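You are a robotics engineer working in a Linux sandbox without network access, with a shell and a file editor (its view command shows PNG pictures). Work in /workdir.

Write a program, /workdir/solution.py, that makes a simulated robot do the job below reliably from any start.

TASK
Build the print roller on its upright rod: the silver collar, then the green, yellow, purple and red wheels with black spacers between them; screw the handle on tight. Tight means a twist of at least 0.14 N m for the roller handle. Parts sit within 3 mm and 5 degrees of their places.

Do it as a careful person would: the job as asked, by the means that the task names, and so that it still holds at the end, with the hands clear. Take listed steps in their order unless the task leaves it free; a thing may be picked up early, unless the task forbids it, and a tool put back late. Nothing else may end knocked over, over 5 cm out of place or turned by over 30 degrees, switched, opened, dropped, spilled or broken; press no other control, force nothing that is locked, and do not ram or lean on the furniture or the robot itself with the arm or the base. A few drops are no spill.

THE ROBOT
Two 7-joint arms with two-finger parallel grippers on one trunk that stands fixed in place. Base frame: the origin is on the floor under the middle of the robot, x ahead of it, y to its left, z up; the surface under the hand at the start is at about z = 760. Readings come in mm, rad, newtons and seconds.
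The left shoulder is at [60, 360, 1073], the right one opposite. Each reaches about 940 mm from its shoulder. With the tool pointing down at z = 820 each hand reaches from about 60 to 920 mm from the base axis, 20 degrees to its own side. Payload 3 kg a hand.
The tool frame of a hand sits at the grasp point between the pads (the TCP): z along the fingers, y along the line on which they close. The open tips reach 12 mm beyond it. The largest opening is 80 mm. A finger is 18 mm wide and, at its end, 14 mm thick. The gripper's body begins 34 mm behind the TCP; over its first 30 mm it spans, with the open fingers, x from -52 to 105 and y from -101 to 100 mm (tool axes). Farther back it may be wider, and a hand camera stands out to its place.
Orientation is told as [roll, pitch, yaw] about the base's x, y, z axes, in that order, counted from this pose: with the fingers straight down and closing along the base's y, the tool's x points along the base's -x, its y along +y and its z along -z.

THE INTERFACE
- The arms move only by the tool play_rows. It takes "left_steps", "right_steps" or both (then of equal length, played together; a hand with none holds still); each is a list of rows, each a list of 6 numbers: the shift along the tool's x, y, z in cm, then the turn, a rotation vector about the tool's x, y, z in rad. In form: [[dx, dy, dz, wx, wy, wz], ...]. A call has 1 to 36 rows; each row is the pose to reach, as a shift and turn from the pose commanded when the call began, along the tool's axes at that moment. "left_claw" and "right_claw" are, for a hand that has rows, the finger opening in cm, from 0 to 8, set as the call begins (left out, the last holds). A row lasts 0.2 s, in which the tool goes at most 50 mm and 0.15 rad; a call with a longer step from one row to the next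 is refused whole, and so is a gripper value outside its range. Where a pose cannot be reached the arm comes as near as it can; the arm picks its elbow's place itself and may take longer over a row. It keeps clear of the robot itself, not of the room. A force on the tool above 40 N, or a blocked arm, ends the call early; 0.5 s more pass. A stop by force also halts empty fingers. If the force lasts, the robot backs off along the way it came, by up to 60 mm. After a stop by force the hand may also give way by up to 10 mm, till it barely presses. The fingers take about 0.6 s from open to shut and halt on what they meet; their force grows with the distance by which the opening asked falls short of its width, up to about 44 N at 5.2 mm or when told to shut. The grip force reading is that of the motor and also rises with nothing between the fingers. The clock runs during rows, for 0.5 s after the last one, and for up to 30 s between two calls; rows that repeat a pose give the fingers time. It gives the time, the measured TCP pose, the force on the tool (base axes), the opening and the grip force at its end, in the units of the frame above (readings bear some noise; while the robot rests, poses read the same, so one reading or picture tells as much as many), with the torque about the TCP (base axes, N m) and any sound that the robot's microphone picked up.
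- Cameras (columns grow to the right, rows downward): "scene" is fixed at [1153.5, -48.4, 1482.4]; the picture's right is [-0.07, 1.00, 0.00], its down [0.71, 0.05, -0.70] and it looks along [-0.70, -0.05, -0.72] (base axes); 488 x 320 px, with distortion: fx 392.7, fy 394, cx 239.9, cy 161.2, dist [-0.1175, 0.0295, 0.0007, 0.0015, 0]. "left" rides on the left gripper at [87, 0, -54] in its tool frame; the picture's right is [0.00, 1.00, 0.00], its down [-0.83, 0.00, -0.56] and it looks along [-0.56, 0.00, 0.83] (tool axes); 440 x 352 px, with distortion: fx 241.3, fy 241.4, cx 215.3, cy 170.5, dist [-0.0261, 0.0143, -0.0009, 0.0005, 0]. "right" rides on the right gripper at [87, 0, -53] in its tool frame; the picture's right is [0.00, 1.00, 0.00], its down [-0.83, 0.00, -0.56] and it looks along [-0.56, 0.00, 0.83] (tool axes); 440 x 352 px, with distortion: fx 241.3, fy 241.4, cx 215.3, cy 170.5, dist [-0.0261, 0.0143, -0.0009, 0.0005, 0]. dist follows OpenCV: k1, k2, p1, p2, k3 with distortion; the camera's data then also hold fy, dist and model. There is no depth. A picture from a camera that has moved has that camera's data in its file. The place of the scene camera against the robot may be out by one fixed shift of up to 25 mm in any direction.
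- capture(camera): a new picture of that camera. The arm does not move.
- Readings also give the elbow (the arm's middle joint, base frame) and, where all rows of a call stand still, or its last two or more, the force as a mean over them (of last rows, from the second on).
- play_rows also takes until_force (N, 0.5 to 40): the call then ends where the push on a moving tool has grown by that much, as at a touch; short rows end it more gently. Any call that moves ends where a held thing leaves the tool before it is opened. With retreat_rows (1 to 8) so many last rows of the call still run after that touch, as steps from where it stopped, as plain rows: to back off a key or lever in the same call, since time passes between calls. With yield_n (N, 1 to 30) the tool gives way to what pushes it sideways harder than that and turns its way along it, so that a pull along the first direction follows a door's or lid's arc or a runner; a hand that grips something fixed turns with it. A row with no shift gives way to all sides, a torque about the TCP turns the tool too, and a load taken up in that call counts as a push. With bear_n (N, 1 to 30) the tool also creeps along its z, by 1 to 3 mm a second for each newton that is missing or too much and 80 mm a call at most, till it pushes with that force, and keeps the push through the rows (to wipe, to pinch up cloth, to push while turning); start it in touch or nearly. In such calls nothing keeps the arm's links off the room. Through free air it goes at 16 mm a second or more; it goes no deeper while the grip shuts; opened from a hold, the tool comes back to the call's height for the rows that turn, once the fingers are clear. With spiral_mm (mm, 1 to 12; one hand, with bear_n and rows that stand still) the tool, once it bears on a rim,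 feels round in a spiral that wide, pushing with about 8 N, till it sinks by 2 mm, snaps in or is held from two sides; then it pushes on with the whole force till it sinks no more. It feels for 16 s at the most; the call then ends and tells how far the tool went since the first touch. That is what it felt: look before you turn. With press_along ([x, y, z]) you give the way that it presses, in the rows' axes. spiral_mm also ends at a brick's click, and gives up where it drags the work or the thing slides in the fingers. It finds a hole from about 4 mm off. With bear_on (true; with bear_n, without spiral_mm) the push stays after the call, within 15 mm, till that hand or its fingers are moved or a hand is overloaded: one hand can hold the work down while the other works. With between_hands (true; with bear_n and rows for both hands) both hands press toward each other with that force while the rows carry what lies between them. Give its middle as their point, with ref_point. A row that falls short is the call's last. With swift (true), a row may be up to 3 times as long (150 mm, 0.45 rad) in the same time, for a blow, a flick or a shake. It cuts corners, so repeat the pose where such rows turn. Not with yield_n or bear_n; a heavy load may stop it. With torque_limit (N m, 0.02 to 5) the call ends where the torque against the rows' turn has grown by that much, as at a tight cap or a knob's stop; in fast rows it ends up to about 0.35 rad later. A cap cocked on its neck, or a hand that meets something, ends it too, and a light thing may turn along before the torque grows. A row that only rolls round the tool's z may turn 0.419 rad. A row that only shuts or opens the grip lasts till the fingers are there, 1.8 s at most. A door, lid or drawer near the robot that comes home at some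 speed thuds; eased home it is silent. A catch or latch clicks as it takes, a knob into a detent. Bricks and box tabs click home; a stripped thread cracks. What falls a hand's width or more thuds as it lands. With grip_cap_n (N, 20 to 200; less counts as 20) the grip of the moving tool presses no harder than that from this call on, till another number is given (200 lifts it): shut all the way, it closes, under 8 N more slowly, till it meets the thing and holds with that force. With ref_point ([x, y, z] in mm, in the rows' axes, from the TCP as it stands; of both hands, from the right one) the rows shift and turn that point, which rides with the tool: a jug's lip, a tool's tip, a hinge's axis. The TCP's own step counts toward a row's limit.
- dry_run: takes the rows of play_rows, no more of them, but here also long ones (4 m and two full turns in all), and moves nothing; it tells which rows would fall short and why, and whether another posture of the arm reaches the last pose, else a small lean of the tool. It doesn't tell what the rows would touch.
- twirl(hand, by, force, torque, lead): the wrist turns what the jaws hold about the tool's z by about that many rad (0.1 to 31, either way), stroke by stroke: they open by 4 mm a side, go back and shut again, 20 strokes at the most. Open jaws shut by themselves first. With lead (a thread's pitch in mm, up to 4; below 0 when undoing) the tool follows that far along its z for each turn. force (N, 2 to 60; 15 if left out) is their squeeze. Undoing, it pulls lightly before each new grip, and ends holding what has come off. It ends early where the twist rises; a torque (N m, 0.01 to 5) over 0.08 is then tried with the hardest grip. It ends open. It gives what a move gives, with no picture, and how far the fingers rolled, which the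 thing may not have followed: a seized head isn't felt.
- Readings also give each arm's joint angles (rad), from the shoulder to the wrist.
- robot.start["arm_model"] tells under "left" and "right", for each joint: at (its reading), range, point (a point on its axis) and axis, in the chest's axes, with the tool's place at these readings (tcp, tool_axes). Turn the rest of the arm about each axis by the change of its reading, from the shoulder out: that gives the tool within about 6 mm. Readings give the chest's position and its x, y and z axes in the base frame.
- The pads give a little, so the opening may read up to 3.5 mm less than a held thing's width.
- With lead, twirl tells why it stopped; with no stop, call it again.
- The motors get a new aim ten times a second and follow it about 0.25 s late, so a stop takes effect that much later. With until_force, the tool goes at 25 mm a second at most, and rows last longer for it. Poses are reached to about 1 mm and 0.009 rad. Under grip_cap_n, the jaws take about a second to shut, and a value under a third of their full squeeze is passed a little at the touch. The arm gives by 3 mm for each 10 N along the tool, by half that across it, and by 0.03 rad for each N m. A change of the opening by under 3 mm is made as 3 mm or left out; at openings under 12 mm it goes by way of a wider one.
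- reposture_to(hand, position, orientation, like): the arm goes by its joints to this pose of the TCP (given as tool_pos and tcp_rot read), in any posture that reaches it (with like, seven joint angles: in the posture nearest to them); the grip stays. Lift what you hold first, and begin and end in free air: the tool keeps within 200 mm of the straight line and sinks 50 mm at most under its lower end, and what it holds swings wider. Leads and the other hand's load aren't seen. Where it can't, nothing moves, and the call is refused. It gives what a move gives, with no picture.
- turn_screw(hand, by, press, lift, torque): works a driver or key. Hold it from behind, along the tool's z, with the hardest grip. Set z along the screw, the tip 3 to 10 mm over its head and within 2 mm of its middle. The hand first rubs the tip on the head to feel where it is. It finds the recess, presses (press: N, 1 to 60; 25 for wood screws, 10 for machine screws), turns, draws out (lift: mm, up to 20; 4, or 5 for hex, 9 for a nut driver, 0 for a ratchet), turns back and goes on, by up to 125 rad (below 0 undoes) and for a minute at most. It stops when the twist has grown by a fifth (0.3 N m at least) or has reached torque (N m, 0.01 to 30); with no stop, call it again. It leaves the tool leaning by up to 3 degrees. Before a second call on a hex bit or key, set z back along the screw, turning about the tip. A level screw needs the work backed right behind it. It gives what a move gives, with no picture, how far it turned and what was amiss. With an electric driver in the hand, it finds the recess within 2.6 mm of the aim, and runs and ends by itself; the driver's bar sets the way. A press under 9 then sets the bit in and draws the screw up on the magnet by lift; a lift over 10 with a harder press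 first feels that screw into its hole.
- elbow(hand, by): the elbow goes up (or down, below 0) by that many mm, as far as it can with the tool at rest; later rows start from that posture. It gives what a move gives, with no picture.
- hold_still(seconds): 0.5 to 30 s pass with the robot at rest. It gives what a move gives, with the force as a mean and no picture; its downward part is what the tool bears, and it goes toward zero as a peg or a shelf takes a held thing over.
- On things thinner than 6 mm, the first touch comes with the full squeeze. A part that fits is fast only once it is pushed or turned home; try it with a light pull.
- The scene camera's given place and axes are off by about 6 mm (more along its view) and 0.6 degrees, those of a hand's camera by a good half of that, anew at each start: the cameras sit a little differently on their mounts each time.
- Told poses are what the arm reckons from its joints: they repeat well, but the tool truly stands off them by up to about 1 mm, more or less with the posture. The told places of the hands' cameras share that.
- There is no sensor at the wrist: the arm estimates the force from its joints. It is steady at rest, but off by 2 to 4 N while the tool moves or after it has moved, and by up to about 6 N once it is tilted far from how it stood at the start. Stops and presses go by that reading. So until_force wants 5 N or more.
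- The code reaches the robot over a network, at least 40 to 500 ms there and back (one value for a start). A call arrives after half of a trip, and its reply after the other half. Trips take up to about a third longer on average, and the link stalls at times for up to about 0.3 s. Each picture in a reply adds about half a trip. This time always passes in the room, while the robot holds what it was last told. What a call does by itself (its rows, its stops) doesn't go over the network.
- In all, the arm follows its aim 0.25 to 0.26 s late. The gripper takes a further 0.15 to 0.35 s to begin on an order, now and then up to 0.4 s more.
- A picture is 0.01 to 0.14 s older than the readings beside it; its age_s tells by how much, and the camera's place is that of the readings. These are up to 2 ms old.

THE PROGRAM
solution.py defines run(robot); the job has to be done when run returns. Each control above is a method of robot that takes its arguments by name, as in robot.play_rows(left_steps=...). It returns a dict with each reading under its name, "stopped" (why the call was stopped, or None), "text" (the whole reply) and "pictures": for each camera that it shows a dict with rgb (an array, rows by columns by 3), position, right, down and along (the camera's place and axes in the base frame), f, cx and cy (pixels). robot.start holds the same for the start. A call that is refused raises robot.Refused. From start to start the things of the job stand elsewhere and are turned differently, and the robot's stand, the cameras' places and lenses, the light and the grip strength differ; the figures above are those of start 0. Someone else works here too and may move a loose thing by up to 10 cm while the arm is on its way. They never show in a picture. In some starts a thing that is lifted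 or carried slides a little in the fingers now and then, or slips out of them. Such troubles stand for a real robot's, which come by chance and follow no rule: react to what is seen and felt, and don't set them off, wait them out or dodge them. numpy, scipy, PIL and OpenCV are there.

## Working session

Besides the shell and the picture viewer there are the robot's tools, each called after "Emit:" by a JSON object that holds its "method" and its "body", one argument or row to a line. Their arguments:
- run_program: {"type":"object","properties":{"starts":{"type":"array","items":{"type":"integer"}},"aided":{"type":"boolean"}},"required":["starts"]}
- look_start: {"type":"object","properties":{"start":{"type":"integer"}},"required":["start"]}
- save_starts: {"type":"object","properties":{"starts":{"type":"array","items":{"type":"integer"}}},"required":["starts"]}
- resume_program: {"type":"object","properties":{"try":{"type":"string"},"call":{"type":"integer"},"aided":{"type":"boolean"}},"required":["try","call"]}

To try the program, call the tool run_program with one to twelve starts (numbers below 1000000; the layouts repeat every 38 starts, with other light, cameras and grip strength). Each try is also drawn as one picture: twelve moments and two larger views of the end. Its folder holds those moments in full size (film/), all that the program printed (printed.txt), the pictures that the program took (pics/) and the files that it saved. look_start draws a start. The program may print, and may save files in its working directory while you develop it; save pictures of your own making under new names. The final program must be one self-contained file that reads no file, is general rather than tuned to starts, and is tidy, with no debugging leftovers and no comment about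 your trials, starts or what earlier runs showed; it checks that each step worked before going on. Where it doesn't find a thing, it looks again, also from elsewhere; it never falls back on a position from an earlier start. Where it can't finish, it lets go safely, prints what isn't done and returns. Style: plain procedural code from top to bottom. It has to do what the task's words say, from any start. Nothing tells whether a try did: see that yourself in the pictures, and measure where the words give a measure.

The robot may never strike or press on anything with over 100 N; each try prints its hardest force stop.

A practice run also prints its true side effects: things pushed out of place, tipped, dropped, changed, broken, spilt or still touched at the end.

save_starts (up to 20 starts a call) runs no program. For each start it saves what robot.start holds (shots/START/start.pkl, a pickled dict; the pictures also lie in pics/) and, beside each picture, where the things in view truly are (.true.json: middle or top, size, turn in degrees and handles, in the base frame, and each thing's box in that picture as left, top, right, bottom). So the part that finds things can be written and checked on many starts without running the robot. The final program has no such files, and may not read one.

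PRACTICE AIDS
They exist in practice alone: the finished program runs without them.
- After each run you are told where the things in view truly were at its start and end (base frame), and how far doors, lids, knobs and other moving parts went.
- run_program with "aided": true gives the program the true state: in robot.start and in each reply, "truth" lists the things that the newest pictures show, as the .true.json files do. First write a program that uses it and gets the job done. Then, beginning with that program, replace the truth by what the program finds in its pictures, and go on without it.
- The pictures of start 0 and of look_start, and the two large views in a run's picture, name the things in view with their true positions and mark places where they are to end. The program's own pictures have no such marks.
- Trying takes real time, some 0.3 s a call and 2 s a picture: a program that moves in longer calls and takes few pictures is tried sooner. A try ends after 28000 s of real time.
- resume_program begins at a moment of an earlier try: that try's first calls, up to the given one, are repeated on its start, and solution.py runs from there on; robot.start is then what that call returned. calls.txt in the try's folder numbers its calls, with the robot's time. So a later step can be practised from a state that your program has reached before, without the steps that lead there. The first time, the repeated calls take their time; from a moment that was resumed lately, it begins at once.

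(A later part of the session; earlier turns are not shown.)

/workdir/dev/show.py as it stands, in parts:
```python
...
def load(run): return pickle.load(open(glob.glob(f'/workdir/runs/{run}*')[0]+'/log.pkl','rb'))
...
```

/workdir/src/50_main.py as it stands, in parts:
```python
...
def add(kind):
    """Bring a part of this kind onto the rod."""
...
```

```bash
cd /workdir && grep -n "SHORT" -B1 runs/02[369]_start*/dbg.txt | grep -v "029_start42" | cut -c1-230 | head -60; python3 - <<'E'
import pickle,numpy as np,glob
P=np.array([0.0, -0.6, -0.2, 2.75, -0.5, 0.5, -2.5])
dev=[];low=[]
for d in sorted(glob.glob('/workdir/runs/02[369]_start*')):
    try: L=pickle.load(open(d+'/log.pkl','rb'))
    except Exception as e: print(d,e); continue
    seen=set()
    for l in L:
        r=l['read']
        for h,s in(('left',1),('right',-1)):
            j=np.array(r[h+'_joint angles'])
            if np.linalg.norm(np.array(r[h+'_tool_pos'])-[480,s*450,1082])<20:
                k=(h,tuple(j.round(1)))
                if k not in seen: seen.add(k); dev.append((np.abs(j-P).max(),abs(j[0]-j[2]),h,d[-11:],j))
            elif h==l['cam'] and j[5]<0.1: low.append((d[-11:],h,l['tag'][:20],j.round(2).tolist()))
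D=np.array([x[0] for x in dev]); print(len(D),np.percentile(D,[10,50,75,90,99,100]))
for x in sorted(dev,key=lambda x:-x[0])[:8]: print(x)
print(len(low))
for x in low:
    if '029_start42' not in x[0]: print(x)
E
```

```text
runs/026_start23/dbg.txt-58-  #41 t108 r settle<pinch<take [645.5, -199.9, 821.5] [-0.0, 0.75, -2.87] F [0.8, 1.2, -0.5] Tz -0.15 -0.33 gap 72.6  
runs/026_start23/dbg.txt:59:SHORT right [645.51, -199.93, 810.29, 3.42, 0.75] [645.5, -199.9, 821.5, 3.42, 0.75]
--
runs/026_start50/dbg.txt-187-  #135 t265 l hover_over<take<add [421.8, -190.2, 993.1] [0.0, 0.52, -1.74] F [0.8, -0.4, -0.5] Tz -0.08 -0.2 gap 47.9  
runs/026_start50/dbg.txt:188:SHORT left [422.55, -190.19, 830.09, -1.75, 0.52] [421.8, -190.2, 993.1, -1.75, 0.52]
--
runs/026_start55/dbg.txt-352-  #259 t550 r withdraw<screw_handle [763.6, 18.6, 1082.1] [0.01, 0.34, -1.39] F [-2.5, -0.5, 2.4] Tz -0.2 -0.14 gap 47.1  
runs/026_start55/dbg.txt:353:SHORT right [729.98, 1.8, 1082.0, -0.74, 0.0] [763.6, 18.6, 1082.1, -1.4, 0.34]
--
--
--
--
--
--
--
--
--
--
--
--
249 [0.0402  0.119   0.237   0.2948  0.60256 0.704  ]
(np.float64(0.704), np.float64(0.928), 'right', '023_start21', array([-0.541, -0.618,  0.387,  2.791,  0.204,  0.429, -3.018]))
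(np.float64(0.6819999999999999), np.float64(0.926), 'left', '023_start21', array([-0.539, -0.623,  0.387,  2.791,  0.182,  0.438, -2.998]))
(np.float64(0.6759999999999999), np.float64(0.928), 'right', '026_start48', array([-0.541, -0.62 ,  0.387,  2.784,  0.176,  0.442, -2.998]))
(np.float64(0.523), np.float64(0.675), 'left', '026_start41', array([-0.424, -0.599,  0.251,  2.794,  0.023,  0.426, -2.883]))
(np.float64(0.521), np.float64(0.6719999999999999), 'left', '026_start41', array([-0.422, -0.599,  0.25 ,  2.794,  0.021,  0.424, -2.882]))
(np.float64(0.453), np.float64(0.608), 'right', '026_start50', array([-0.393, -0.593,  0.215,  2.787, -0.047,  0.433, -2.834]))
(np.float64(0.432), np.float64(0.5389999999999999), 'right', '023_start21', array([-0.363, -0.583,  0.176,  2.786, -0.068,  0.428, -2.826]))
(np.float64(0.404), np.float64(0.499), 'right', '/026_start1', array([-0.342, -0.595,  0.157,  2.794, -0.096,  0.428, -2.8  ]))
413
('023_start11', 'left', 'hover_over<take<add', [0.32, 0.56, -0.05, 2.24, -0.07, -0.18, -3.05])
('023_start11', 'left', 'pinch<take<add', [0.31, 0.56, -0.04, 2.24, -0.11, -0.18, -3.02])
('023_start11', 'left', 'hover_over<take<add', [0.36, 0.78, -0.24, 1.78, -0.17, 0.09, -2.6])
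('023_start11', 'left', 'hover_over<take<add', [0.57, 0.64, -0.25, 2.06, -0.38, -0.06, -2.49])
('023_start11', 'left', 'pinch<take<add', [0.58, 0.65, -0.25, 2.06, -0.29, -0.06, -2.58])
('023_start11', 'left', 'hover_over<take<add', [0.16, 0.82, 0.14, 1.71, -0.09, 0.1, -3.24])
('023_start11', 'left', 'pinch<take<add', [0.17, 0.83, 0.13, 1.7, -0.07, 0.1, -3.26])
('023_start11', 'right', 'hover_over<take<add', [0.46, 0.57, -0.23, 2.03, -0.38, 0.06, -2.48])
('023_start11', 'right', 'pinch<take<add', [0.44, 0.58, -0.22, 2.02, -0.41, 0.04, -2.46])
('023_start15', 'right', 'hover_over<take<add', [0.7, 0.46, -0.39, 2.23, -1.38, 0.08, -1.26])
('023_start15', 'right', 'pinch<take<add', [0.72, 0.48, -0.42, 2.23, -1.39, 0.05, -1.24])
('023_start15', 'right', 'hover_over<take<add', [0.52, 0.65, -0.28, 2.02, -0.51, -0.01, -2.3])
('023_start15', 'right', 'pinch<take<add', [0.52, 0.67, -0.28, 2.02, -0.46, -0.02, -2.34])
('023_start15', 'left', 'hover_over<take<add', [0.63, 0.55, -0.5, 2.16, -1.36, -0.13, -1.49])
('023_start15', 'left', 'pinch<take<add', [0.76, 0.61, -0.63, 2.15, -1.35, -0.2, -1.44])
('023_start15', 'left', 'hover_over<take<add', [0.35, 0.59, -0.33, 2.12, -0.74, -0.08, -2.14])
('023_start15', 'left', 'pinch<take<add', [0.37, 0.61, -0.35, 2.12, -0.75, -0.09, -2.1])
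('023_start15', 'right', 'hover_over<take<add', [0.45, 0.7, -0.02, 1.95, -0.07, -0.03, -3.05])
('023_start15', 'right', 'pinch<take<add', [0.46, 0.71, -0.02, 1.94, -0.04, -0.02, -3.08])
('023_start15', 'left', 'hover_over<take<add', [0.01, 0.65, 0.18, 2.02, -0.94, -0.05, -2.48])
('023_start15', 'left', 'pinch<take<add', [0.01, 0.66, 0.17, 2.01, -0.97, -0.05, -2.46])
('023_start16', 'right', 'hover_over<take<add', [0.46, 0.57, -0.27, 2.08, -1.29, -0.08, -1.7])
('023_start16', 'right', 'pinch<take<add', [0.42, 0.57, -0.22, 2.08, -1.27, -0.05, -1.73])
('023_start16', 'left', 'hover_over<take<add', [0.3, 0.38, 0.17, 2.29, -2.14, 0.09, -0.99])
('023_start16', 'left', 'pinch<take<add', [0.29, 0.4, 0.18, 2.28, -2.17, 0.08, -0.97])
('023_start16', 'left', 'hover_over<take<add', [0.62, 0.57, -0.69, 2.33, -0.93, -0.29, -1.92])
('023_start16', 'left', 'pinch<take<add', [0.64, 0.59, -0.71, 2.33, -0.92, -0.3, -1.92])
('023_start16', 'right', 'hover_over<take<add', [0.29, 0.64, 0.09, 2.05, -0.75, -0.07, -2.59])
('023_start16', 'right', 'pinch<take<add', [0.28, 0.65, 0.1, 2.05, -0.7, -0.07, -2.64])
('023_start19', 'right', 'hover_over<take<add', [0.73, 0.5, -0.24, 2.12, -1.83, -0.05, -1.17])
('023_start19', 'right', 'pinch<take<add', [0.71, 0.52, -0.22, 2.1, -1.86, -0.05, -1.14])
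('023_start19', 'right', 'hover_over<take<add', [0.18, 0.65, 0.1, 2.04, -0.29, -0.07, -3.01])
('023_start19', 'right', 'pinch<take<add', [0.25, 0.71, 0.01, 2.06, -0.32, -0.34, -2.97])
('023_start19', 'left', 'hover_over<take<add', [0.27, 0.7, 0.09, 1.91, -0.75, 0.01, -2.49])
('023_start19', 'left', 'pinch<take<add', [0.29, 0.71, 0.07, 1.91, -0.78, 0.0, -2.45])
('023_start19', 'right', 'hover_over<take<add', [0.14, 0.36, 0.02, 2.25, -1.38, 0.08, -1.64])
('023_start19', 'right', 'pinch<take<add', [0.17, 0.38, -0.01, 2.23, -1.41, 0.08, -1.6])
('023_start20', 'right', 'hover_over<take<add', [0.78, 0.54, -0.67, 2.39, -0.75, -0.29, -2.09])
('023_start20', 'right', 'pinch<take<add', [0.8, 0.56, -0.67, 2.41, -0.65, -0.3, -2.16])
('023_start20', 'right', 'hover_over<take<add', [1.18, 0.68, -1.0, 2.37, -1.12, -0.45, -1.64])
('023_start20', 'right', 'pinch<take<add', [1.16, 0.65, -0.93, 2.42, -0.94, -0.42, -1.82])
('023_start20', 'left', 'hover_over<take<add', [0.5, 0.61, -0.29, 2.14, -0.19, -0.1, -2.64])
('023_start20', 'left', 'pinch<take<add', [0.5, 0.63, -0.29, 2.13, -0.22, -0.1, -2.62])
('023_start20', 'right', 'hover_over<take<add', [0.9, 0.54, -0.47, 2.32, -0.51, -0.21, -2.34])
('023_start20', 'right', 'pinch<take<add', [0.9, 0.56, -0.48, 2.31, -0.53, -0.22, -2.32])
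('023_start20', 'right', 'hover_over<take<add', [0.16, 0.63, 0.13, 2.09, -0.04, -0.09, -3.27])
('023_start20', 'right', 'pinch<take<add', [0.16, 0.64, 0.13, 2.08, -0.08, -0.09, -3.23])
('023_start20', 'left', 'hover_over<take<add', [0.97, 0.55, -0.44, 2.3, -0.51, -0.21, -2.38])
('023_start20', 'left', 'pinch<take<add', [0.98, 0.56, -0.44, 2.3, -0.53, -0.22, -2.36])
('023_start20', 'left', 'hover_over<take<add', [0.58, 0.67, -0.24, 2.01, -0.19, -0.03, -2.66])
('023_start20', 'left', 'pinch<take<add', [0.6, 0.69, -0.26, 2.01, -0.15, -0.04, -2.68])
('023_start20', 'right', 'hover_over<take<add', [0.44, 0.37, -0.29, 2.27, -1.21, -0.0, -1.74])
('023_start20', 'right', 'pinch<take<add', [0.45, 0.39, -0.3, 2.26, -1.22, -0.01, -1.72])
('023_start21', 'right', 'hover_over<take<add', [0.56, 0.43, -0.44, 2.28, -1.58, 0.06, -1.09])
('023_start21', 'right', 'pinch<take<add', [0.56, 0.44, -0.45, 2.27, -1.66, 0.04, -1.02])
('023_start21', 'right', 'hover_over<take<add', [0.52, 0.59, -0.42, 2.19, -0.46, -0.11, -2.31])
('023_start21', 'right', 'pinch<take<add', [0.52, 0.61, -0.42, 2.18, -0.48, -0.12, -2.28])
('023_start21', 'left', 'hover_over<take<add', [0.28, 0.49, -0.14, 2.15, -1.65, 0.02, -1.32])
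('023_start21', 'left', 'pinch<take<add', [0.29, 0.5, -0.15, 2.13, -1.73, 0.02, -1.24])
('023_start21', 'left', 'hover_over<take<add', [0.23, 0.65, 0.06, 2.02, -0.65, -0.06, -2.62])
('023_start21', 'left', 'pinch<take<add', [0.26, 0.66, 0.04, 2.01, -0.61, -0.06, -2.66])
('023_start21', 'left', 'hover_over<take<add', [0.39, 0.48, 0.12, 2.17, -1.77, 0.08, -1.32])
('023_start21', 'left', 'pinch<take<add', [0.4, 0.49, 0.12, 2.15, -1.8, 0.09, -1.3])
('023_start21', 'right', 'hover_over<take<add', [0.17, 0.63, 0.13, 2.08, 0.05, -0.09, -3.35])
('023_start21', 'right', 'hover_over<take<add', [0.46, 0.38, -0.31, 2.26, -1.25, -0.01, -1.69])
('023_start21', 'right', 'pinch<take<add', [0.47, 0.4, -0.33, 2.26, -1.21, -0.02, -1.72])
('023_start22', 'right', 'hover_over<take<add', [0.05, 0.53, 0.19, 2.3, -0.06, -0.19, -3.31])
('023_start22', 'right', 'pinch<take<add', [0.06, 0.55, 0.18, 2.29, -0.1, -0.2, -3.27])
('023_start22', 'left', 'hover_over<take<add', [0.28, 0.35, 0.2, 2.34, -2.23, 0.1, -0.9])
('023_start22', 'left', 'hover_over<take<add', [0.35, 0.48, 0.26, 2.42, 0.16, -0.27, -3.45])
('023_start22', 'left', 'pinch<take<add', [0.43, 0.49, 0.12, 2.42, -0.14, -0.28, -3.18])
('023_start22', 'right', 'hover_over<take<add', [0.38, 0.57, -0.04, 2.19, -0.36, -0.15, -2.84])
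('023_start22', 'right', 'pinch<take<add', [0.39, 0.59, -0.05, 2.18, -0.39, -0.16, -2.81])
('023_start22', 'left', 'hover_over<take<add', [0.42, 0.56, -0.08, 2.21, -0.43, -0.17, -2.76])
('023_start22', 'left', 'pinch<take<add', [0.42, 0.58, -0.08, 2.2, -0.46, -0.17, -2.73])
('023_start22', 'right', 'hover_over<take<add', [0.16, 0.35, 0.24, 2.43, 1.02, 0.0, -1.24])
('023_start22', 'right', 'pinch<take<add', [0.3, 0.36, 0.08, 2.43, 0.95, 0.04, -1.12])
('023_start22', 'right', 'hover_over<take<add', [0.53, 0.3, -0.39, 2.34, -1.65, -0.02, -1.3])
('023_start22', 'right', 'pinch<take<add', [0.56, 0.32, -0.41, 2.33, -1.68, -0.03, -1.26])
('023_start24', 'right', 'hover_over<take<add', [0.86, 0.55, -0.53, 2.28, -0.84, -0.23, -2.07])
('023_start24', 'right', 'pinch<take<add', [0.87, 0.57, -0.54, 2.27, -0.85, -0.24, -2.06])
('023_start24', 'right', 'hover_over<take<add', [0.87, 0.56, -0.56, 2.22, -1.1, -0.22, -1.81])
('023_start24', 'right', 'pinch<take<add', [0.96, 0.63, -0.68, 2.18, -1.22, -0.3, -1.65])
('023_start24', 'right', 'hover_over<take<add', [0.43, 0.67, -0.13, 1.94, -0.75, 0.03, -2.19])
('023_start24', 'right', 'pinch<take<add', [0.44, 0.68, -0.14, 1.93, -0.77, 0.04, -2.16])
('023_start24', 'right', 'hover_over<take<add', [0.76, 0.57, -0.3, 2.1, -1.23, -0.09, -1.75])
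('023_start24', 'right', 'pinch<take<add', [0.75, 0.58, -0.28, 2.08, -1.28, -0.09, -1.7])
('023_start24', 'left', 'hover_over<take<add', [0.12, 0.48, 0.2, 2.43, 0.05, -0.28, -3.33])
('023_start24', 'left', 'pinch<take<add', [0.15, 0.48, 0.16, 2.43, 0.02, -0.28, -3.31])
('023_start24', 'right', 'hover_over<take<add', [0.36, 0.8, 0.12, 1.75, -0.35, 0.08, -2.94])
('023_start24', 'right', 'pinch<take<add', [0.35, 0.8, 0.13, 1.75, -0.32, 0.08, -2.97])
('023_start24', 'left', 'hover_over<take<add', [0.18, 0.58, 0.07, 2.18, 0.02, -0.14, -3.23])
('023_start24', 'left', 'pinch<take<add', [0.17, 0.6, 0.06, 2.17, -0.02, -0.15, -3.19])
('023_start24', 'right', 'hover_over<take<add', [0.1, 0.48, 0.27, 2.27, 0.02, 0.09, -0.39])
('023_start24', 'right', 'pinch<take<add', [0.13, 0.49, 0.24, 2.26, 0.02, 0.09, -0.37])
('/023_start4', 'right', 'hover_over<take<add', [0.16, 0.36, 0.05, 2.3, -2.24, 0.07, -0.84])
('/023_start4', 'right', 'pinch<take<add', [0.15, 0.38, 0.07, 2.29, -2.26, 0.08, -0.83])
('/023_start4', 'left', 'hover_over<take<add', [0.54, 0.55, -0.55, 2.13, -1.67, -0.14, -1.16])
('/023_start4', 'left', 'pinch<take<add', [0.53, 0.56, -0.53, 2.1, -1.78, -0.14, -1.05])
('/023_start4', 'left', 'hover_over<take<add', [0.17, 0.38, 0.17, 2.29, -2.12, 0.1, -1.01])
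('/023_start4', 'left', 'pinch<take<add', [0.16, 0.4, 0.18, 2.28, -2.13, 0.09, -1.0])
('/023_start4', 'right', 'hover_over<take<add', [0.43, 0.55, -0.01, 2.16, 0.13, 0.01, -3.27])
('/023_start4', 'right', 'pinch<take<add', [0.42, 0.57, 0.0, 2.15, 0.09, 0.0, -3.23])
('/023_start4', 'left', 'hover_over<take<add', [0.13, 0.56, 0.45, 2.23, -0.2, 0.05, -0.39])
('/023_start4', 'left', 'pinch<take<add', [0.14, 0.57, 0.44, 2.22, -0.21, 0.05, -0.39])
('/023_start5', 'right', 'hover_over<take<add', [0.51, 0.61, -0.32, 2.11, -0.51, -0.08, -2.33])
('/023_start5', 'right', 'pinch<take<add', [0.51, 0.62, -0.32, 2.11, -0.54, -0.08, -2.31])
('/023_start5', 'right', 'hover_over<take<add', [0.36, 0.65, -0.27, 2.02, -0.41, -0.02, -2.41])
('/023_start5', 'right', 'hover_over<take<add', [0.3, 0.74, -0.14, 1.84, -0.31, 0.06, -2.61])
('/023_start5', 'right', 'pinch<take<add', [0.29, 0.76, -0.13, 1.83, -0.34, 0.04, -2.59])
('/023_start5', 'right', 'hover_over<take<add', [0.73, 0.55, -0.52, 2.31, -0.73, -0.23, -2.18])
('/023_start5', 'right', 'pinch<take<add', [0.75, 0.56, -0.54, 2.31, -0.73, -0.25, -2.16])
('/023_start5', 'right', 'hover_over<take<add', [0.48, 0.65, -0.13, 2.02, -0.48, -0.05, -2.54])
('/023_start5', 'right', 'pinch<take<add', [0.49, 0.66, -0.14, 2.02, -0.5, -0.05, -2.51])
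('/023_start5', 'left', 'hover_over<take<add', [0.42, 0.55, -0.23, 2.07, -0.34, 0.03, -2.55])
('/023_start5', 'left', 'pinch<take<add', [0.4, 0.56, -0.22, 2.06, -0.37, 0.02, -2.54])
('/023_start8', 'right', 'hover_over<take<add', [0.68, 0.47, -0.28, 2.2, -1.42, 0.1, -1.3])
('/023_start8', 'right', 'pinch<take<add', [0.7, 0.51, -0.35, 2.15, -1.64, -0.02, -1.18])
('/023_start8', 'left', 'hover_over<take<add', [0.5, 0.7, -0.26, 1.95, -0.13, -0.0, -2.66])
('/023_start8', 'left', 'hover_over<take<add', [0.27, 0.66, 0.08, 2.01, 0.06, -0.04, -3.3])
('/023_start8', 'left', 'pinch<take<add', [0.27, 0.68, 0.08, 2.01, 0.02, -0.06, -3.27])
('/023_start8', 'left', 'hover_over<take<add', [0.88, 0.58, -0.41, 2.18, -0.65, -0.11, -2.17])
('/023_start8', 'left', 'pinch<take<add', [0.89, 0.6, -0.42, 2.17, -0.67, -0.13, -2.14])
('/023_start8', 'right', 'hover_over<take<add', [0.11, 0.72, 0.16, 1.9, -0.08, 0.01, -3.28])
('/023_start8', 'right', 'pinch<take<add', [0.11, 0.74, 0.17, 1.89, -0.12, 0.01, -3.24])
('/023_start8', 'left', 'hover_over<take<add', [0.44, 0.77, -0.02, 1.79, 0.09, 0.06, -3.22])
('/023_start8', 'left', 'pinch<take<add', [0.45, 0.78, -0.02, 1.78, 0.13, 0.05, -3.25])
('/023_start8', 'right', 'hover_over<take<add', [0.03, 0.34, 0.31, 2.43, 1.07, 0.06, -1.48])
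('/023_start8', 'right', 'pinch<take<add', [0.12, 0.35, 0.2, 2.44, 0.94, 0.09, -1.36])
('/023_start9', 'right', 'hover_over<take<add', [1.03, 0.59, -0.78, 2.35, -0.98, -0.31, -1.8])
('/023_start9', 'right', 'pinch<take<add', [1.05, 0.61, -0.8, 2.35, -0.97, -0.32, -1.8])
('/023_start9', 'left', 'hover_over<take<add', [0.2, 0.28, -0.08, 2.4, -2.44, 0.08, -0.58])
('/023_start9', 'left', 'pinch<take<add', [0.15, 0.29, -0.02, 2.4, -2.5, 0.09, -0.53])
('/023_start9', 'left', 'hover_over<take<add', [0.5, 0.52, -0.32, 2.34, -0.14, -0.22, -2.74])
('/023_start9', 'left', 'pinch<take<add', [0.52, 0.54, -0.34, 2.35, -0.16, -0.22, -2.71])
('/023_start9', 'left', 'hover_over<take<add', [0.46, 0.39, -0.16, 2.25, -2.08, 0.04, -0.89])
('/023_start9', 'left', 'pinch<take<add', [0.44, 0.4, -0.14, 2.25, -2.09, 0.04, -0.87])
('/023_start9', 'right', 'hover_over<take<add', [0.54, 0.61, -0.06, 2.12, 0.01, -0.11, -3.08])
('/023_start9', 'right', 'pinch<take<add', [0.56, 0.62, -0.09, 2.11, -0.02, -0.11, -3.04])
('/023_start9', 'right', 'hover_over<take<add', [0.28, 0.56, -0.2, 2.2, -0.2, -0.01, -2.68])
('/023_start9', 'left', 'hover_over<take<add', [0.27, 0.52, 0.15, 2.33, 0.22, -0.23, -3.41])
('/023_start9', 'left', 'pinch<take<add', [0.32, 0.52, 0.07, 2.32, 0.09, -0.23, -3.28])
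('/023_start9', 'left', 'hover_over<take<add', [0.97, 0.39, -0.82, 2.39, -1.31, -0.16, -1.53])
< truncated lines 174-255 >
...])
('026_start45', 'right', 'hover_over<take<add', [0.51, 0.61, -0.09, 2.1, -0.36, -0.11, -2.75])
('026_start45', 'right', 'pinch<take<add', [0.51, 0.63, -0.1, 2.1, -0.39, -0.12, -2.72])
('026_start45', 'left', 'hover_over<take<add', [0.73, 0.46, -0.21, 2.17, -1.9, -0.01, -1.08])
('026_start45', 'left', 'pinch<take<add', [0.7, 0.47, -0.17, 2.16, -1.94, -0.0, -1.04])
('026_start45', 'left', 'hover_over<take<add', [0.46, 0.51, -0.17, 2.34, -0.23, -0.24, -2.84])
('026_start45', 'left', 'pinch<take<add', [0.48, 0.52, -0.18, 2.33, -0.26, -0.23, -2.81])
('026_start45', 'right', 'pinch<take<add', [0.4, 0.6, -0.27, 2.04, -1.03, 0.09, -1.67])
('026_start45', 'right', 'hover_over<take<add', [0.13, 0.36, 0.3, 2.45, 0.78, -0.03, -1.03])
('026_start45', 'right', 'pinch<take<add', [0.28, 0.37, 0.14, 2.43, 0.7, 0.04, -0.93])
('026_start45', 'right', 'hover_over<take<add', [0.67, 0.35, -0.5, 2.28, -1.73, -0.11, -1.28])
('026_start45', 'right', 'pinch<take<add', [0.62, 0.36, -0.45, 2.26, -1.78, -0.11, -1.23])
('026_start48', 'right', 'hover_over<take<add', [0.14, 0.67, -0.1, 2.22, -0.23, -0.51, -2.95])
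('026_start48', 'right', 'pinch<take<add', [0.15, 0.67, -0.11, 2.22, -0.2, -0.51, -2.97])
('026_start48', 'left', 'hover_over<take<add', [1.02, 0.62, -0.84, 2.31, -1.1, -0.36, -1.7])
('026_start48', 'left', 'pinch<take<add', [1.04, 0.65, -0.86, 2.32, -1.07, -0.37, -1.72])
('026_start48', 'left', 'hover_over<take<add', [0.55, 0.61, -0.34, 2.11, -0.61, -0.07, -2.21])
('026_start48', 'left', 'pinch<take<add', [0.56, 0.63, -0.35, 2.1, -0.63, -0.07, -2.18])
('026_start48', 'left', 'hover_over<take<add', [0.48, 0.74, -0.03, 1.86, -0.22, 0.02, -2.88])
('026_start48', 'left', 'pinch<take<add', [0.48, 0.75, -0.02, 1.86, -0.16, 0.02, -2.93])
('026_start48', 'left', 'hover_over<take<add', [0.77, 0.45, -0.42, 2.27, -0.57, -0.06, -2.27])
('026_start48', 'left', 'pinch<take<add', [0.79, 0.46, -0.44, 2.27, -0.59, -0.06, -2.24])
('026_start50', 'left', 'hover_over<take<add', [0.16, 0.43, -0.18, 2.2, -2.0, 0.01, -0.99])
('026_start50', 'left', 'pinch<take<add', [0.14, 0.45, -0.17, 2.18, -2.0, -0.0, -0.99])
('026_start50', 'right', 'hover_over<take<add', [0.67, 0.55, -0.22, 2.26, -0.4, -0.18, -2.65])
('026_start50', 'right', 'pinch<take<add', [0.7, 0.56, -0.26, 2.25, -0.41, -0.2, -2.62])
('026_start50', 'left', 'hover_over<take<add', [0.41, 0.46, -0.12, 2.45, -0.12, -0.29, -2.98])
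('026_start50', 'left', 'pinch<take<add', [0.42, 0.48, -0.14, 2.44, -0.15, -0.3, -2.96])
('026_start55', 'right', 'hover_over<take<add', [0.56, 0.93, -0.37, 1.6, -0.77, -0.12, -2.04])
('026_start55', 'right', 'pinch<take<add', [0.55, 0.94, -0.36, 1.58, -0.78, -0.13, -2.03])
('026_start55', 'left', 'hover_over<take<add', [0.18, 0.66, -0.14, 1.94, -0.81, 0.04, -2.11])
('026_start55', 'left', 'pinch<take<add', [0.17, 0.68, -0.12, 1.92, -0.82, 0.06, -2.1])
('026_start55', 'left', 'hover_over<take<add', [0.4, 0.57, -0.14, 2.05, -1.24, -0.0, -1.75])
('026_start55', 'left', 'pinch<take<add', [0.4, 0.59, -0.15, 2.05, -1.25, -0.0, -1.73])
('026_start55', 'left', 'hover_over<take<add', [0.36, 0.61, 0.02, 1.98, -1.2, 0.07, -1.86])
('026_start55', 'left', 'pinch<take<add', [0.39, 0.63, -0.01, 1.97, -1.23, 0.05, -1.81])
('026_start55', 'left', 'hover_over<take<add', [0.17, 0.87, -0.09, 1.72, -0.71, -0.26, -2.52])
('026_start55', 'left', 'pinch<take<add', [0.18, 0.88, -0.1, 1.7, -0.73, -0.26, -2.5])
('026_start55', 'right', 'hover_over<take<add', [0.45, 0.59, -0.15, 1.98, -0.34, 0.06, -2.6])
('026_start55', 'right', 'pinch<take<add', [0.45, 0.61, -0.15, 1.97, -0.32, 0.07, -2.62])
('026_start56', 'right', 'hover_over<take<add', [0.27, 0.68, -0.27, 2.21, -0.36, -0.53, -2.77])
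('026_start56', 'right', 'pinch<take<add', [0.2, 0.68, -0.18, 2.22, -0.27, -0.51, -2.88])
('026_start56', 'right', 'hover_over<take<add', [0.36, 0.46, -0.08, 2.17, -1.79, 0.04, -1.2])
('026_start56', 'right', 'pinch<take<add', [0.36, 0.47, -0.08, 2.16, -1.81, 0.04, -1.18])
('026_start56', 'left', 'hover_over<take<add', [0.45, 0.6, -0.34, 2.21, -0.52, -0.18, -2.39])
('026_start56', 'left', 'pinch<take<add', [0.45, 0.61, -0.35, 2.19, -0.54, -0.18, -2.37])
('026_start56', 'right', 'hover_over<take<add', [0.8, 0.56, -0.34, 2.12, -1.25, -0.12, -1.73])
('026_start56', 'right', 'pinch<take<add', [0.86, 0.59, -0.41, 2.1, -1.33, -0.15, -1.62])
('026_start56', 'right', 'hover_over<take<add', [0.41, 0.7, -0.28, 2.15, -0.41, -0.49, -2.73])
('026_start56', 'right', 'pinch<take<add', [0.42, 0.72, -0.29, 2.15, -0.42, -0.51, -2.7])
('026_start56', 'right', 'hover_over<take<add', [0.51, 0.39, -0.47, 2.32, -1.16, -0.13, -1.84])
('026_start56', 'right', 'pinch<take<add', [0.55, 0.41, -0.51, 2.31, -1.16, -0.14, -1.83])
('029_start39', 'left', 'hover_over<take<add', [0.23, 0.45, -0.03, 2.17, -1.91, 0.03, -1.16])
('029_start39', 'left', 'pinch<take<add', [0.21, 0.47, 0.0, 2.15, -2.0, 0.03, -1.09])
('029_start39', 'left', 'hover_over<take<add', [0.2, 0.59, 0.13, 2.17, -0.45, -0.14, -2.95])
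('029_start39', 'left', 'pinch<take<add', [0.23, 0.6, 0.1, 2.17, -0.48, -0.15, -2.91])
('029_start39', 'right', 'hover_over<take<add', [0.16, 0.51, 0.16, 2.33, 0.33, -0.24, -3.48])
('029_start39', 'right', 'pinch<take<add', [0.2, 0.52, 0.08, 2.34, 0.12, -0.24, -3.29])
('029_start39', 'left', 'hover_over<take<add', [0.48, 0.65, -0.04, 1.97, -0.9, -0.0, -2.2])
('029_start39', 'left', 'pinch<take<add', [0.5, 0.66, -0.06, 1.97, -0.86, -0.01, -2.23])
('029_start39', 'right', 'hover_over<take<add', [-0.25, 0.19, 0.41, 2.48, -2.02, 0.09, -1.14])
('029_start39', 'right', 'pinch<take<add', [-0.24, 0.21, 0.41, 2.47, -2.06, 0.1, -1.11])
('029_start44', 'left', 'hover_over<take<add', [0.37, 0.44, -0.04, 2.19, -2.0, 0.02, -1.09])
('029_start44', 'left', 'pinch<take<add', [0.34, 0.46, -0.01, 2.17, -2.05, 0.03, -1.05])
('029_start44', 'left', 'hover_over<take<add', [0.44, 0.61, -0.22, 2.07, -0.75, -0.07, -2.23])
('029_start44', 'left', 'pinch<take<add', [0.44, 0.63, -0.22, 2.06, -0.77, -0.07, -2.2])
('029_start44', 'right', 'hover_over<take<add', [0.61, 0.47, -0.31, 2.44, -0.32, -0.3, -2.72])
('029_start44', 'right', 'pinch<take<add', [0.6, 0.49, -0.31, 2.43, -0.35, -0.3, -2.69])
('029_start44', 'right', 'hover_over<take<add', [0.16, 0.57, 0.06, 2.21, -0.02, -0.16, -3.19])
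('029_start44', 'right', 'pinch<take<add', [0.17, 0.58, 0.05, 2.21, -0.07, -0.17, -3.16])
('029_start44', 'left', 'hover_over<take<add', [0.73, 0.57, -0.41, 2.18, -0.93, -0.17, -2.03])
('029_start44', 'left', 'pinch<take<add', [0.72, 0.58, -0.4, 2.17, -0.94, -0.17, -2.0])
('029_start44', 'right', 'hover_over<take<add', [-0.05, 0.41, 0.26, 2.39, 0.3, 0.02, -0.61])
('029_start44', 'right', 'pinch<take<add', [0.02, 0.42, 0.19, 2.38, 0.28, 0.04, -0.56])
('029_start44', 'right', 'hover_over<take<add', [0.28, 0.36, -0.24, 2.28, -1.36, -0.04, -1.7])
('029_start44', 'right', 'pinch<take<add', [0.39, 0.39, -0.35, 2.26, -1.4, -0.09, -1.63])
('029_start47', 'right', 'hover_over<take<add', [0.57, 0.55, -0.47, 2.24, -0.82, -0.18, -2.08])
('029_start47', 'right', 'pinch<take<add', [0.63, 0.59, -0.52, 2.24, -0.81, -0.21, -2.05])
('029_start47', 'left', 'hover_over<take<add', [0.57, 0.56, -0.52, 2.26, -0.92, -0.22, -2.0])
('029_start47', 'left', 'pinch<take<add', [0.61, 0.58, -0.56, 2.25, -0.92, -0.24, -1.98])
('029_start47', 'right', 'hover_over<take<add', [0.51, 0.61, -0.09, 2.11, -0.35, -0.1, -2.76])
('029_start47', 'right', 'pinch<take<add', [0.5, 0.63, -0.09, 2.1, -0.38, -0.11, -2.73])
('029_start49', 'right', 'hover_over<take<add', [0.07, 0.89, 0.17, 1.73, -0.31, -0.21, -3.1])
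('029_start49', 'right', 'pinch<take<add', [0.09, 0.9, 0.15, 1.72, -0.34, -0.21, -3.06])
('029_start49', 'left', 'hover_over<take<add', [0.31, 0.55, -0.03, 2.25, -0.08, -0.17, -3.05])
('029_start49', 'left', 'pinch<take<add', [0.32, 0.56, -0.05, 2.24, -0.12, -0.19, -3.02])
('029_start49', 'left', 'hover_over<take<add', [0.55, 0.64, -0.25, 2.06, -0.44, -0.05, -2.45])
('029_start49', 'left', 'pinch<take<add', [0.57, 0.66, -0.26, 2.05, -0.39, -0.07, -2.48])
('029_start49', 'left', 'pinch<take<add', [0.13, 0.84, 0.17, 1.7, -0.19, 0.1, -3.16])
('029_start49', 'right', 'hover_over<take<add', [0.36, 0.56, -0.15, 2.01, -0.6, 0.09, -2.3])
('029_start49', 'right', 'pinch<take<add', [0.38, 0.57, -0.16, 2.01, -0.57, 0.07, -2.33])
('029_start51', 'right', 'hover_over<take<add', [0.31, 0.81, -0.18, 1.85, -0.78, -0.36, -2.48])
('029_start51', 'right', 'pinch<take<add', [0.31, 0.82, -0.18, 1.86, -0.73, -0.38, -2.52])
('029_start51', 'left', 'hover_over<take<add', [0.25, 0.47, -0.15, 2.16, -1.84, -0.0, -1.16])
('029_start51', 'left', 'pinch<take<add', [0.23, 0.48, -0.13, 2.15, -1.9, 0.0, -1.11])
('029_start51', 'left', 'hover_over<take<add', [0.26, 0.67, -0.17, 1.93, -0.69, 0.05, -2.17])
('029_start51', 'left', 'pinch<take<add', [0.29, 0.69, -0.2, 1.93, -0.72, 0.04, -2.12])
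('029_start51', 'right', 'hover_over<take<add', [0.26, 0.63, 0.1, 1.96, -1.28, 0.09, -1.84])
('029_start51', 'right', 'pinch<take<add', [0.26, 0.64, 0.11, 1.96, -1.26, 0.1, -1.85])
('029_start51', 'left', 'hover_over<take<add', [0.5, 0.59, -0.06, 2.01, -1.24, 0.06, -1.73])
('029_start51', 'left', 'pinch<take<add', [0.49, 0.6, -0.04, 2.01, -1.24, 0.07, -1.74])
('029_start51', 'left', 'hover_over<take<add', [0.37, 0.6, -0.14, 2.04, -1.1, -0.01, -1.91])
('029_start51', 'left', 'pinch<take<add', [0.37, 0.61, -0.14, 2.02, -1.12, -0.01, -1.88])
('029_start52', 'left', 'hover_over<take<add', [0.08, 0.4, 0.09, 2.25, -2.12, 0.06, -1.01])
('029_start52', 'left', 'pinch<take<add', [0.07, 0.41, 0.12, 2.25, -2.16, 0.07, -0.98])
('029_start52', 'right', 'hover_over<take<add', [0.26, 0.75, 0.16, 1.86, -0.23, 0.03, -3.13])
('029_start52', 'right', 'pinch<take<add', [0.26, 0.76, 0.16, 1.85, -0.26, 0.03, -3.09])
('029_start52', 'left', 'hover_over<take<add', [-2.32, -0.46, 2.48, 2.6, -0.38, -0.37, -2.45])
('029_start52', 'left', 'pinch<take<add', [-2.32, -0.49, 2.47, 2.59, -0.41, -0.4, -2.43])
('029_start52', 'right', 'hover_over<take<add', [0.52, 0.53, 0.07, 2.17, -0.24, 0.08, 0.2])
('029_start52', 'right', 'hover_over<take<add', [0.37, 0.38, -0.18, 2.25, -1.26, 0.04, -1.67])
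('029_start52', 'right', 'pinch<take<add', [0.4, 0.39, -0.21, 2.24, -1.28, 0.04, -1.64])
('029_start54', 'left', 'hover_over<take<add', [0.65, 0.59, -0.74, 2.31, -1.03, -0.31, -1.82])
('029_start54', 'left', 'pinch<take<add', [0.68, 0.61, -0.76, 2.31, -1.01, -0.32, -1.82])
('029_start54', 'right', 'hover_over<take<add', [0.38, 0.62, 0.07, 2.1, -0.22, -0.1, -3.05])
('029_start54', 'right', 'pinch<take<add', [0.37, 0.63, 0.08, 2.09, -0.26, -0.1, -3.02])
('029_start57', 'right', 'hover_over<take<add', [0.05, 0.67, 0.15, 2.21, -0.03, -0.48, -3.27])
('029_start57', 'right', 'pinch<take<add', [0.05, 0.69, 0.13, 2.2, -0.06, -0.48, -3.23])
('029_start57', 'left', 'hover_over<take<add', [0.3, 0.38, 0.08, 2.29, -2.12, 0.09, -0.96])
('029_start57', 'left', 'pinch<take<add', [0.27, 0.39, 0.1, 2.28, -2.17, 0.09, -0.92])
('029_start57', 'right', 'hover_over<take<add', [1.18, 0.6, -0.72, 2.22, -1.24, -0.29, -1.61])
('029_start57', 'right', 'pinch<take<add', [1.24, 0.64, -0.77, 2.25, -1.11, -0.32, -1.7])
('029_start57', 'right', 'hover_over<take<add', [0.22, 0.72, 0.06, 2.09, -0.19, -0.41, -3.1])
('029_start57', 'right', 'pinch<take<add', [0.25, 0.73, 0.03, 2.08, -0.2, -0.42, -3.08])
('029_start57', 'left', 'hover_over<take<add', [0.43, 0.68, -0.01, 1.97, -0.24, -0.04, -2.9])
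('029_start57', 'left', 'pinch<take<add', [0.43, 0.69, -0.02, 1.97, -0.27, -0.04, -2.86])
('029_start57', 'right', 'hover_over<take<add', [0.26, 0.37, -0.11, 2.25, -1.34, 0.05, -1.64])
('029_start57', 'right', 'pinch<take<add', [0.32, 0.38, -0.18, 2.25, -1.32, 0.02, -1.65])
('029_start59', 'left', 'hover_over<take<add', [0.78, 0.58, -0.66, 2.22, -1.21, -0.22, -1.6])
('029_start59', 'left', 'pinch<take<add', [0.85, 0.63, -0.74, 2.2, -1.25, -0.26, -1.52])
('029_start59', 'left', 'hover_over<take<add', [0.5, 0.65, -0.2, 2.0, -0.69, -0.01, -2.22])
('029_start59', 'left', 'pinch<take<add', [0.52, 0.66, -0.21, 1.99, -0.71, -0.01, -2.18])
('029_start59', 'left', 'hover_over<take<add', [0.7, 0.49, -0.21, 2.14, -1.76, -0.03, -1.25])
('029_start59', 'left', 'pinch<take<add', [0.68, 0.5, -0.19, 2.12, -1.85, -0.04, -1.16])
('029_start59', 'right', 'hover_over<take<add', [0.15, 0.63, 0.13, 2.09, -0.07, -0.09, -3.24])
('029_start59', 'right', 'pinch<take<add', [0.14, 0.64, 0.14, 2.08, -0.12, -0.09, -3.21])
('029_start59', 'right', 'hover_over<take<add', [0.48, 0.6, -0.02, 2.14, -0.43, -0.14, -2.79])
('029_start59', 'right', 'pinch<take<add', [0.5, 0.61, -0.04, 2.14, -0.46, -0.14, -2.75])
('029_start59', 'left', 'hover_over<take<add', [0.47, 0.46, -0.15, 2.14, -2.08, -0.04, -0.98])
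('029_start59', 'left', 'pinch<take<add', [0.41, 0.48, -0.09, 2.14, -2.12, -0.01, -0.96])
('029_start59', 'right', 'hover_over<take<add', [0.44, 0.38, -0.3, 2.26, -1.25, -0.01, -1.69])
('029_start59', 'right', 'pinch<take<add', [0.47, 0.4, -0.31, 2.25, -1.24, -0.01, -1.68])
('029_start60', 'left', 'hover_over<take<add', [0.38, 0.48, 0.2, 2.42, 0.04, -0.26, -3.35])
('029_start60', 'left', 'pinch<take<add', [0.4, 0.49, 0.15, 2.42, -0.06, -0.28, -3.26])
('029_start60', 'right', 'hover_over<take<add', [0.39, 0.57, 0.03, 2.2, 0.07, -0.16, -3.22])
('029_start60', 'right', 'pinch<take<add', [0.38, 0.59, 0.03, 2.19, 0.02, -0.16, -3.19])
('029_start60', 'left', 'hover_over<take<add', [0.4, 0.56, -0.09, 2.2, -0.52, -0.17, -2.68])
('029_start60', 'left', 'pinch<take<add', [0.41, 0.58, -0.1, 2.19, -0.55, -0.17, -2.66])
('029_start60', 'right', 'hover_over<take<add', [0.65, 0.35, -0.5, 2.28, -1.78, -0.12, -1.25])
('029_start60', 'right', 'pinch<take<add', [0.61, 0.36, -0.46, 2.28, -1.76, -0.12, -1.27])
('029_start62', 'right', 'hover_over<take<add', [0.48, 0.71, -0.19, 1.73, -2.12, 0.05, -0.79])
('029_start62', 'right', 'pinch<take<add', [0.46, 0.72, -0.17, 1.73, -2.13, 0.06, -0.79])
('029_start62', 'right', 'hover_over<take<add', [0.71, 0.56, -0.23, 2.18, -0.87, -0.17, -2.25])
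('029_start62', 'right', 'pinch<take<add', [0.9, 0.59, -0.4, 2.18, -0.79, -0.16, -2.12])
('029_start62', 'left', 'hover_over<take<add', [0.14, 0.47, 0.16, 2.44, -0.03, -0.28, -3.27])
('029_start62', 'left', 'pinch<take<add', [0.18, 0.48, 0.13, 2.43, -0.05, -0.29, -3.24])
('029_start62', 'right', 'hover_over<take<add', [0.45, 0.78, 0.06, 1.76, -0.02, 0.07, -3.19])
('029_start62', 'right', 'pinch<take<add', [0.48, 0.8, 0.04, 1.76, 0.03, 0.06, -3.24])
('029_start62', 'left', 'hover_over<take<add', [0.18, 0.59, 0.01, 2.17, -0.24, -0.14, -2.98])
('029_start62', 'left', 'pinch<take<add', [0.17, 0.6, 0.02, 2.15, -0.28, -0.13, -2.95])
('029_start62', 'left', 'hover_over<take<add', [0.14, 0.4, -0.01, 2.4, -0.38, -0.02, 0.36])
('029_start62', 'left', 'pinch<take<add', [0.15, 0.41, -0.01, 2.41, -0.38, -0.05, 0.35])
('029_start62', 'left', 'hover_over<take<add', [0.08, 0.36, -0.03, 2.26, -1.46, 0.02, -1.64])
('029_start62', 'left', 'pinch<take<add', [0.13, 0.38, -0.08, 2.24, -1.52, 0.0, -1.55])
```

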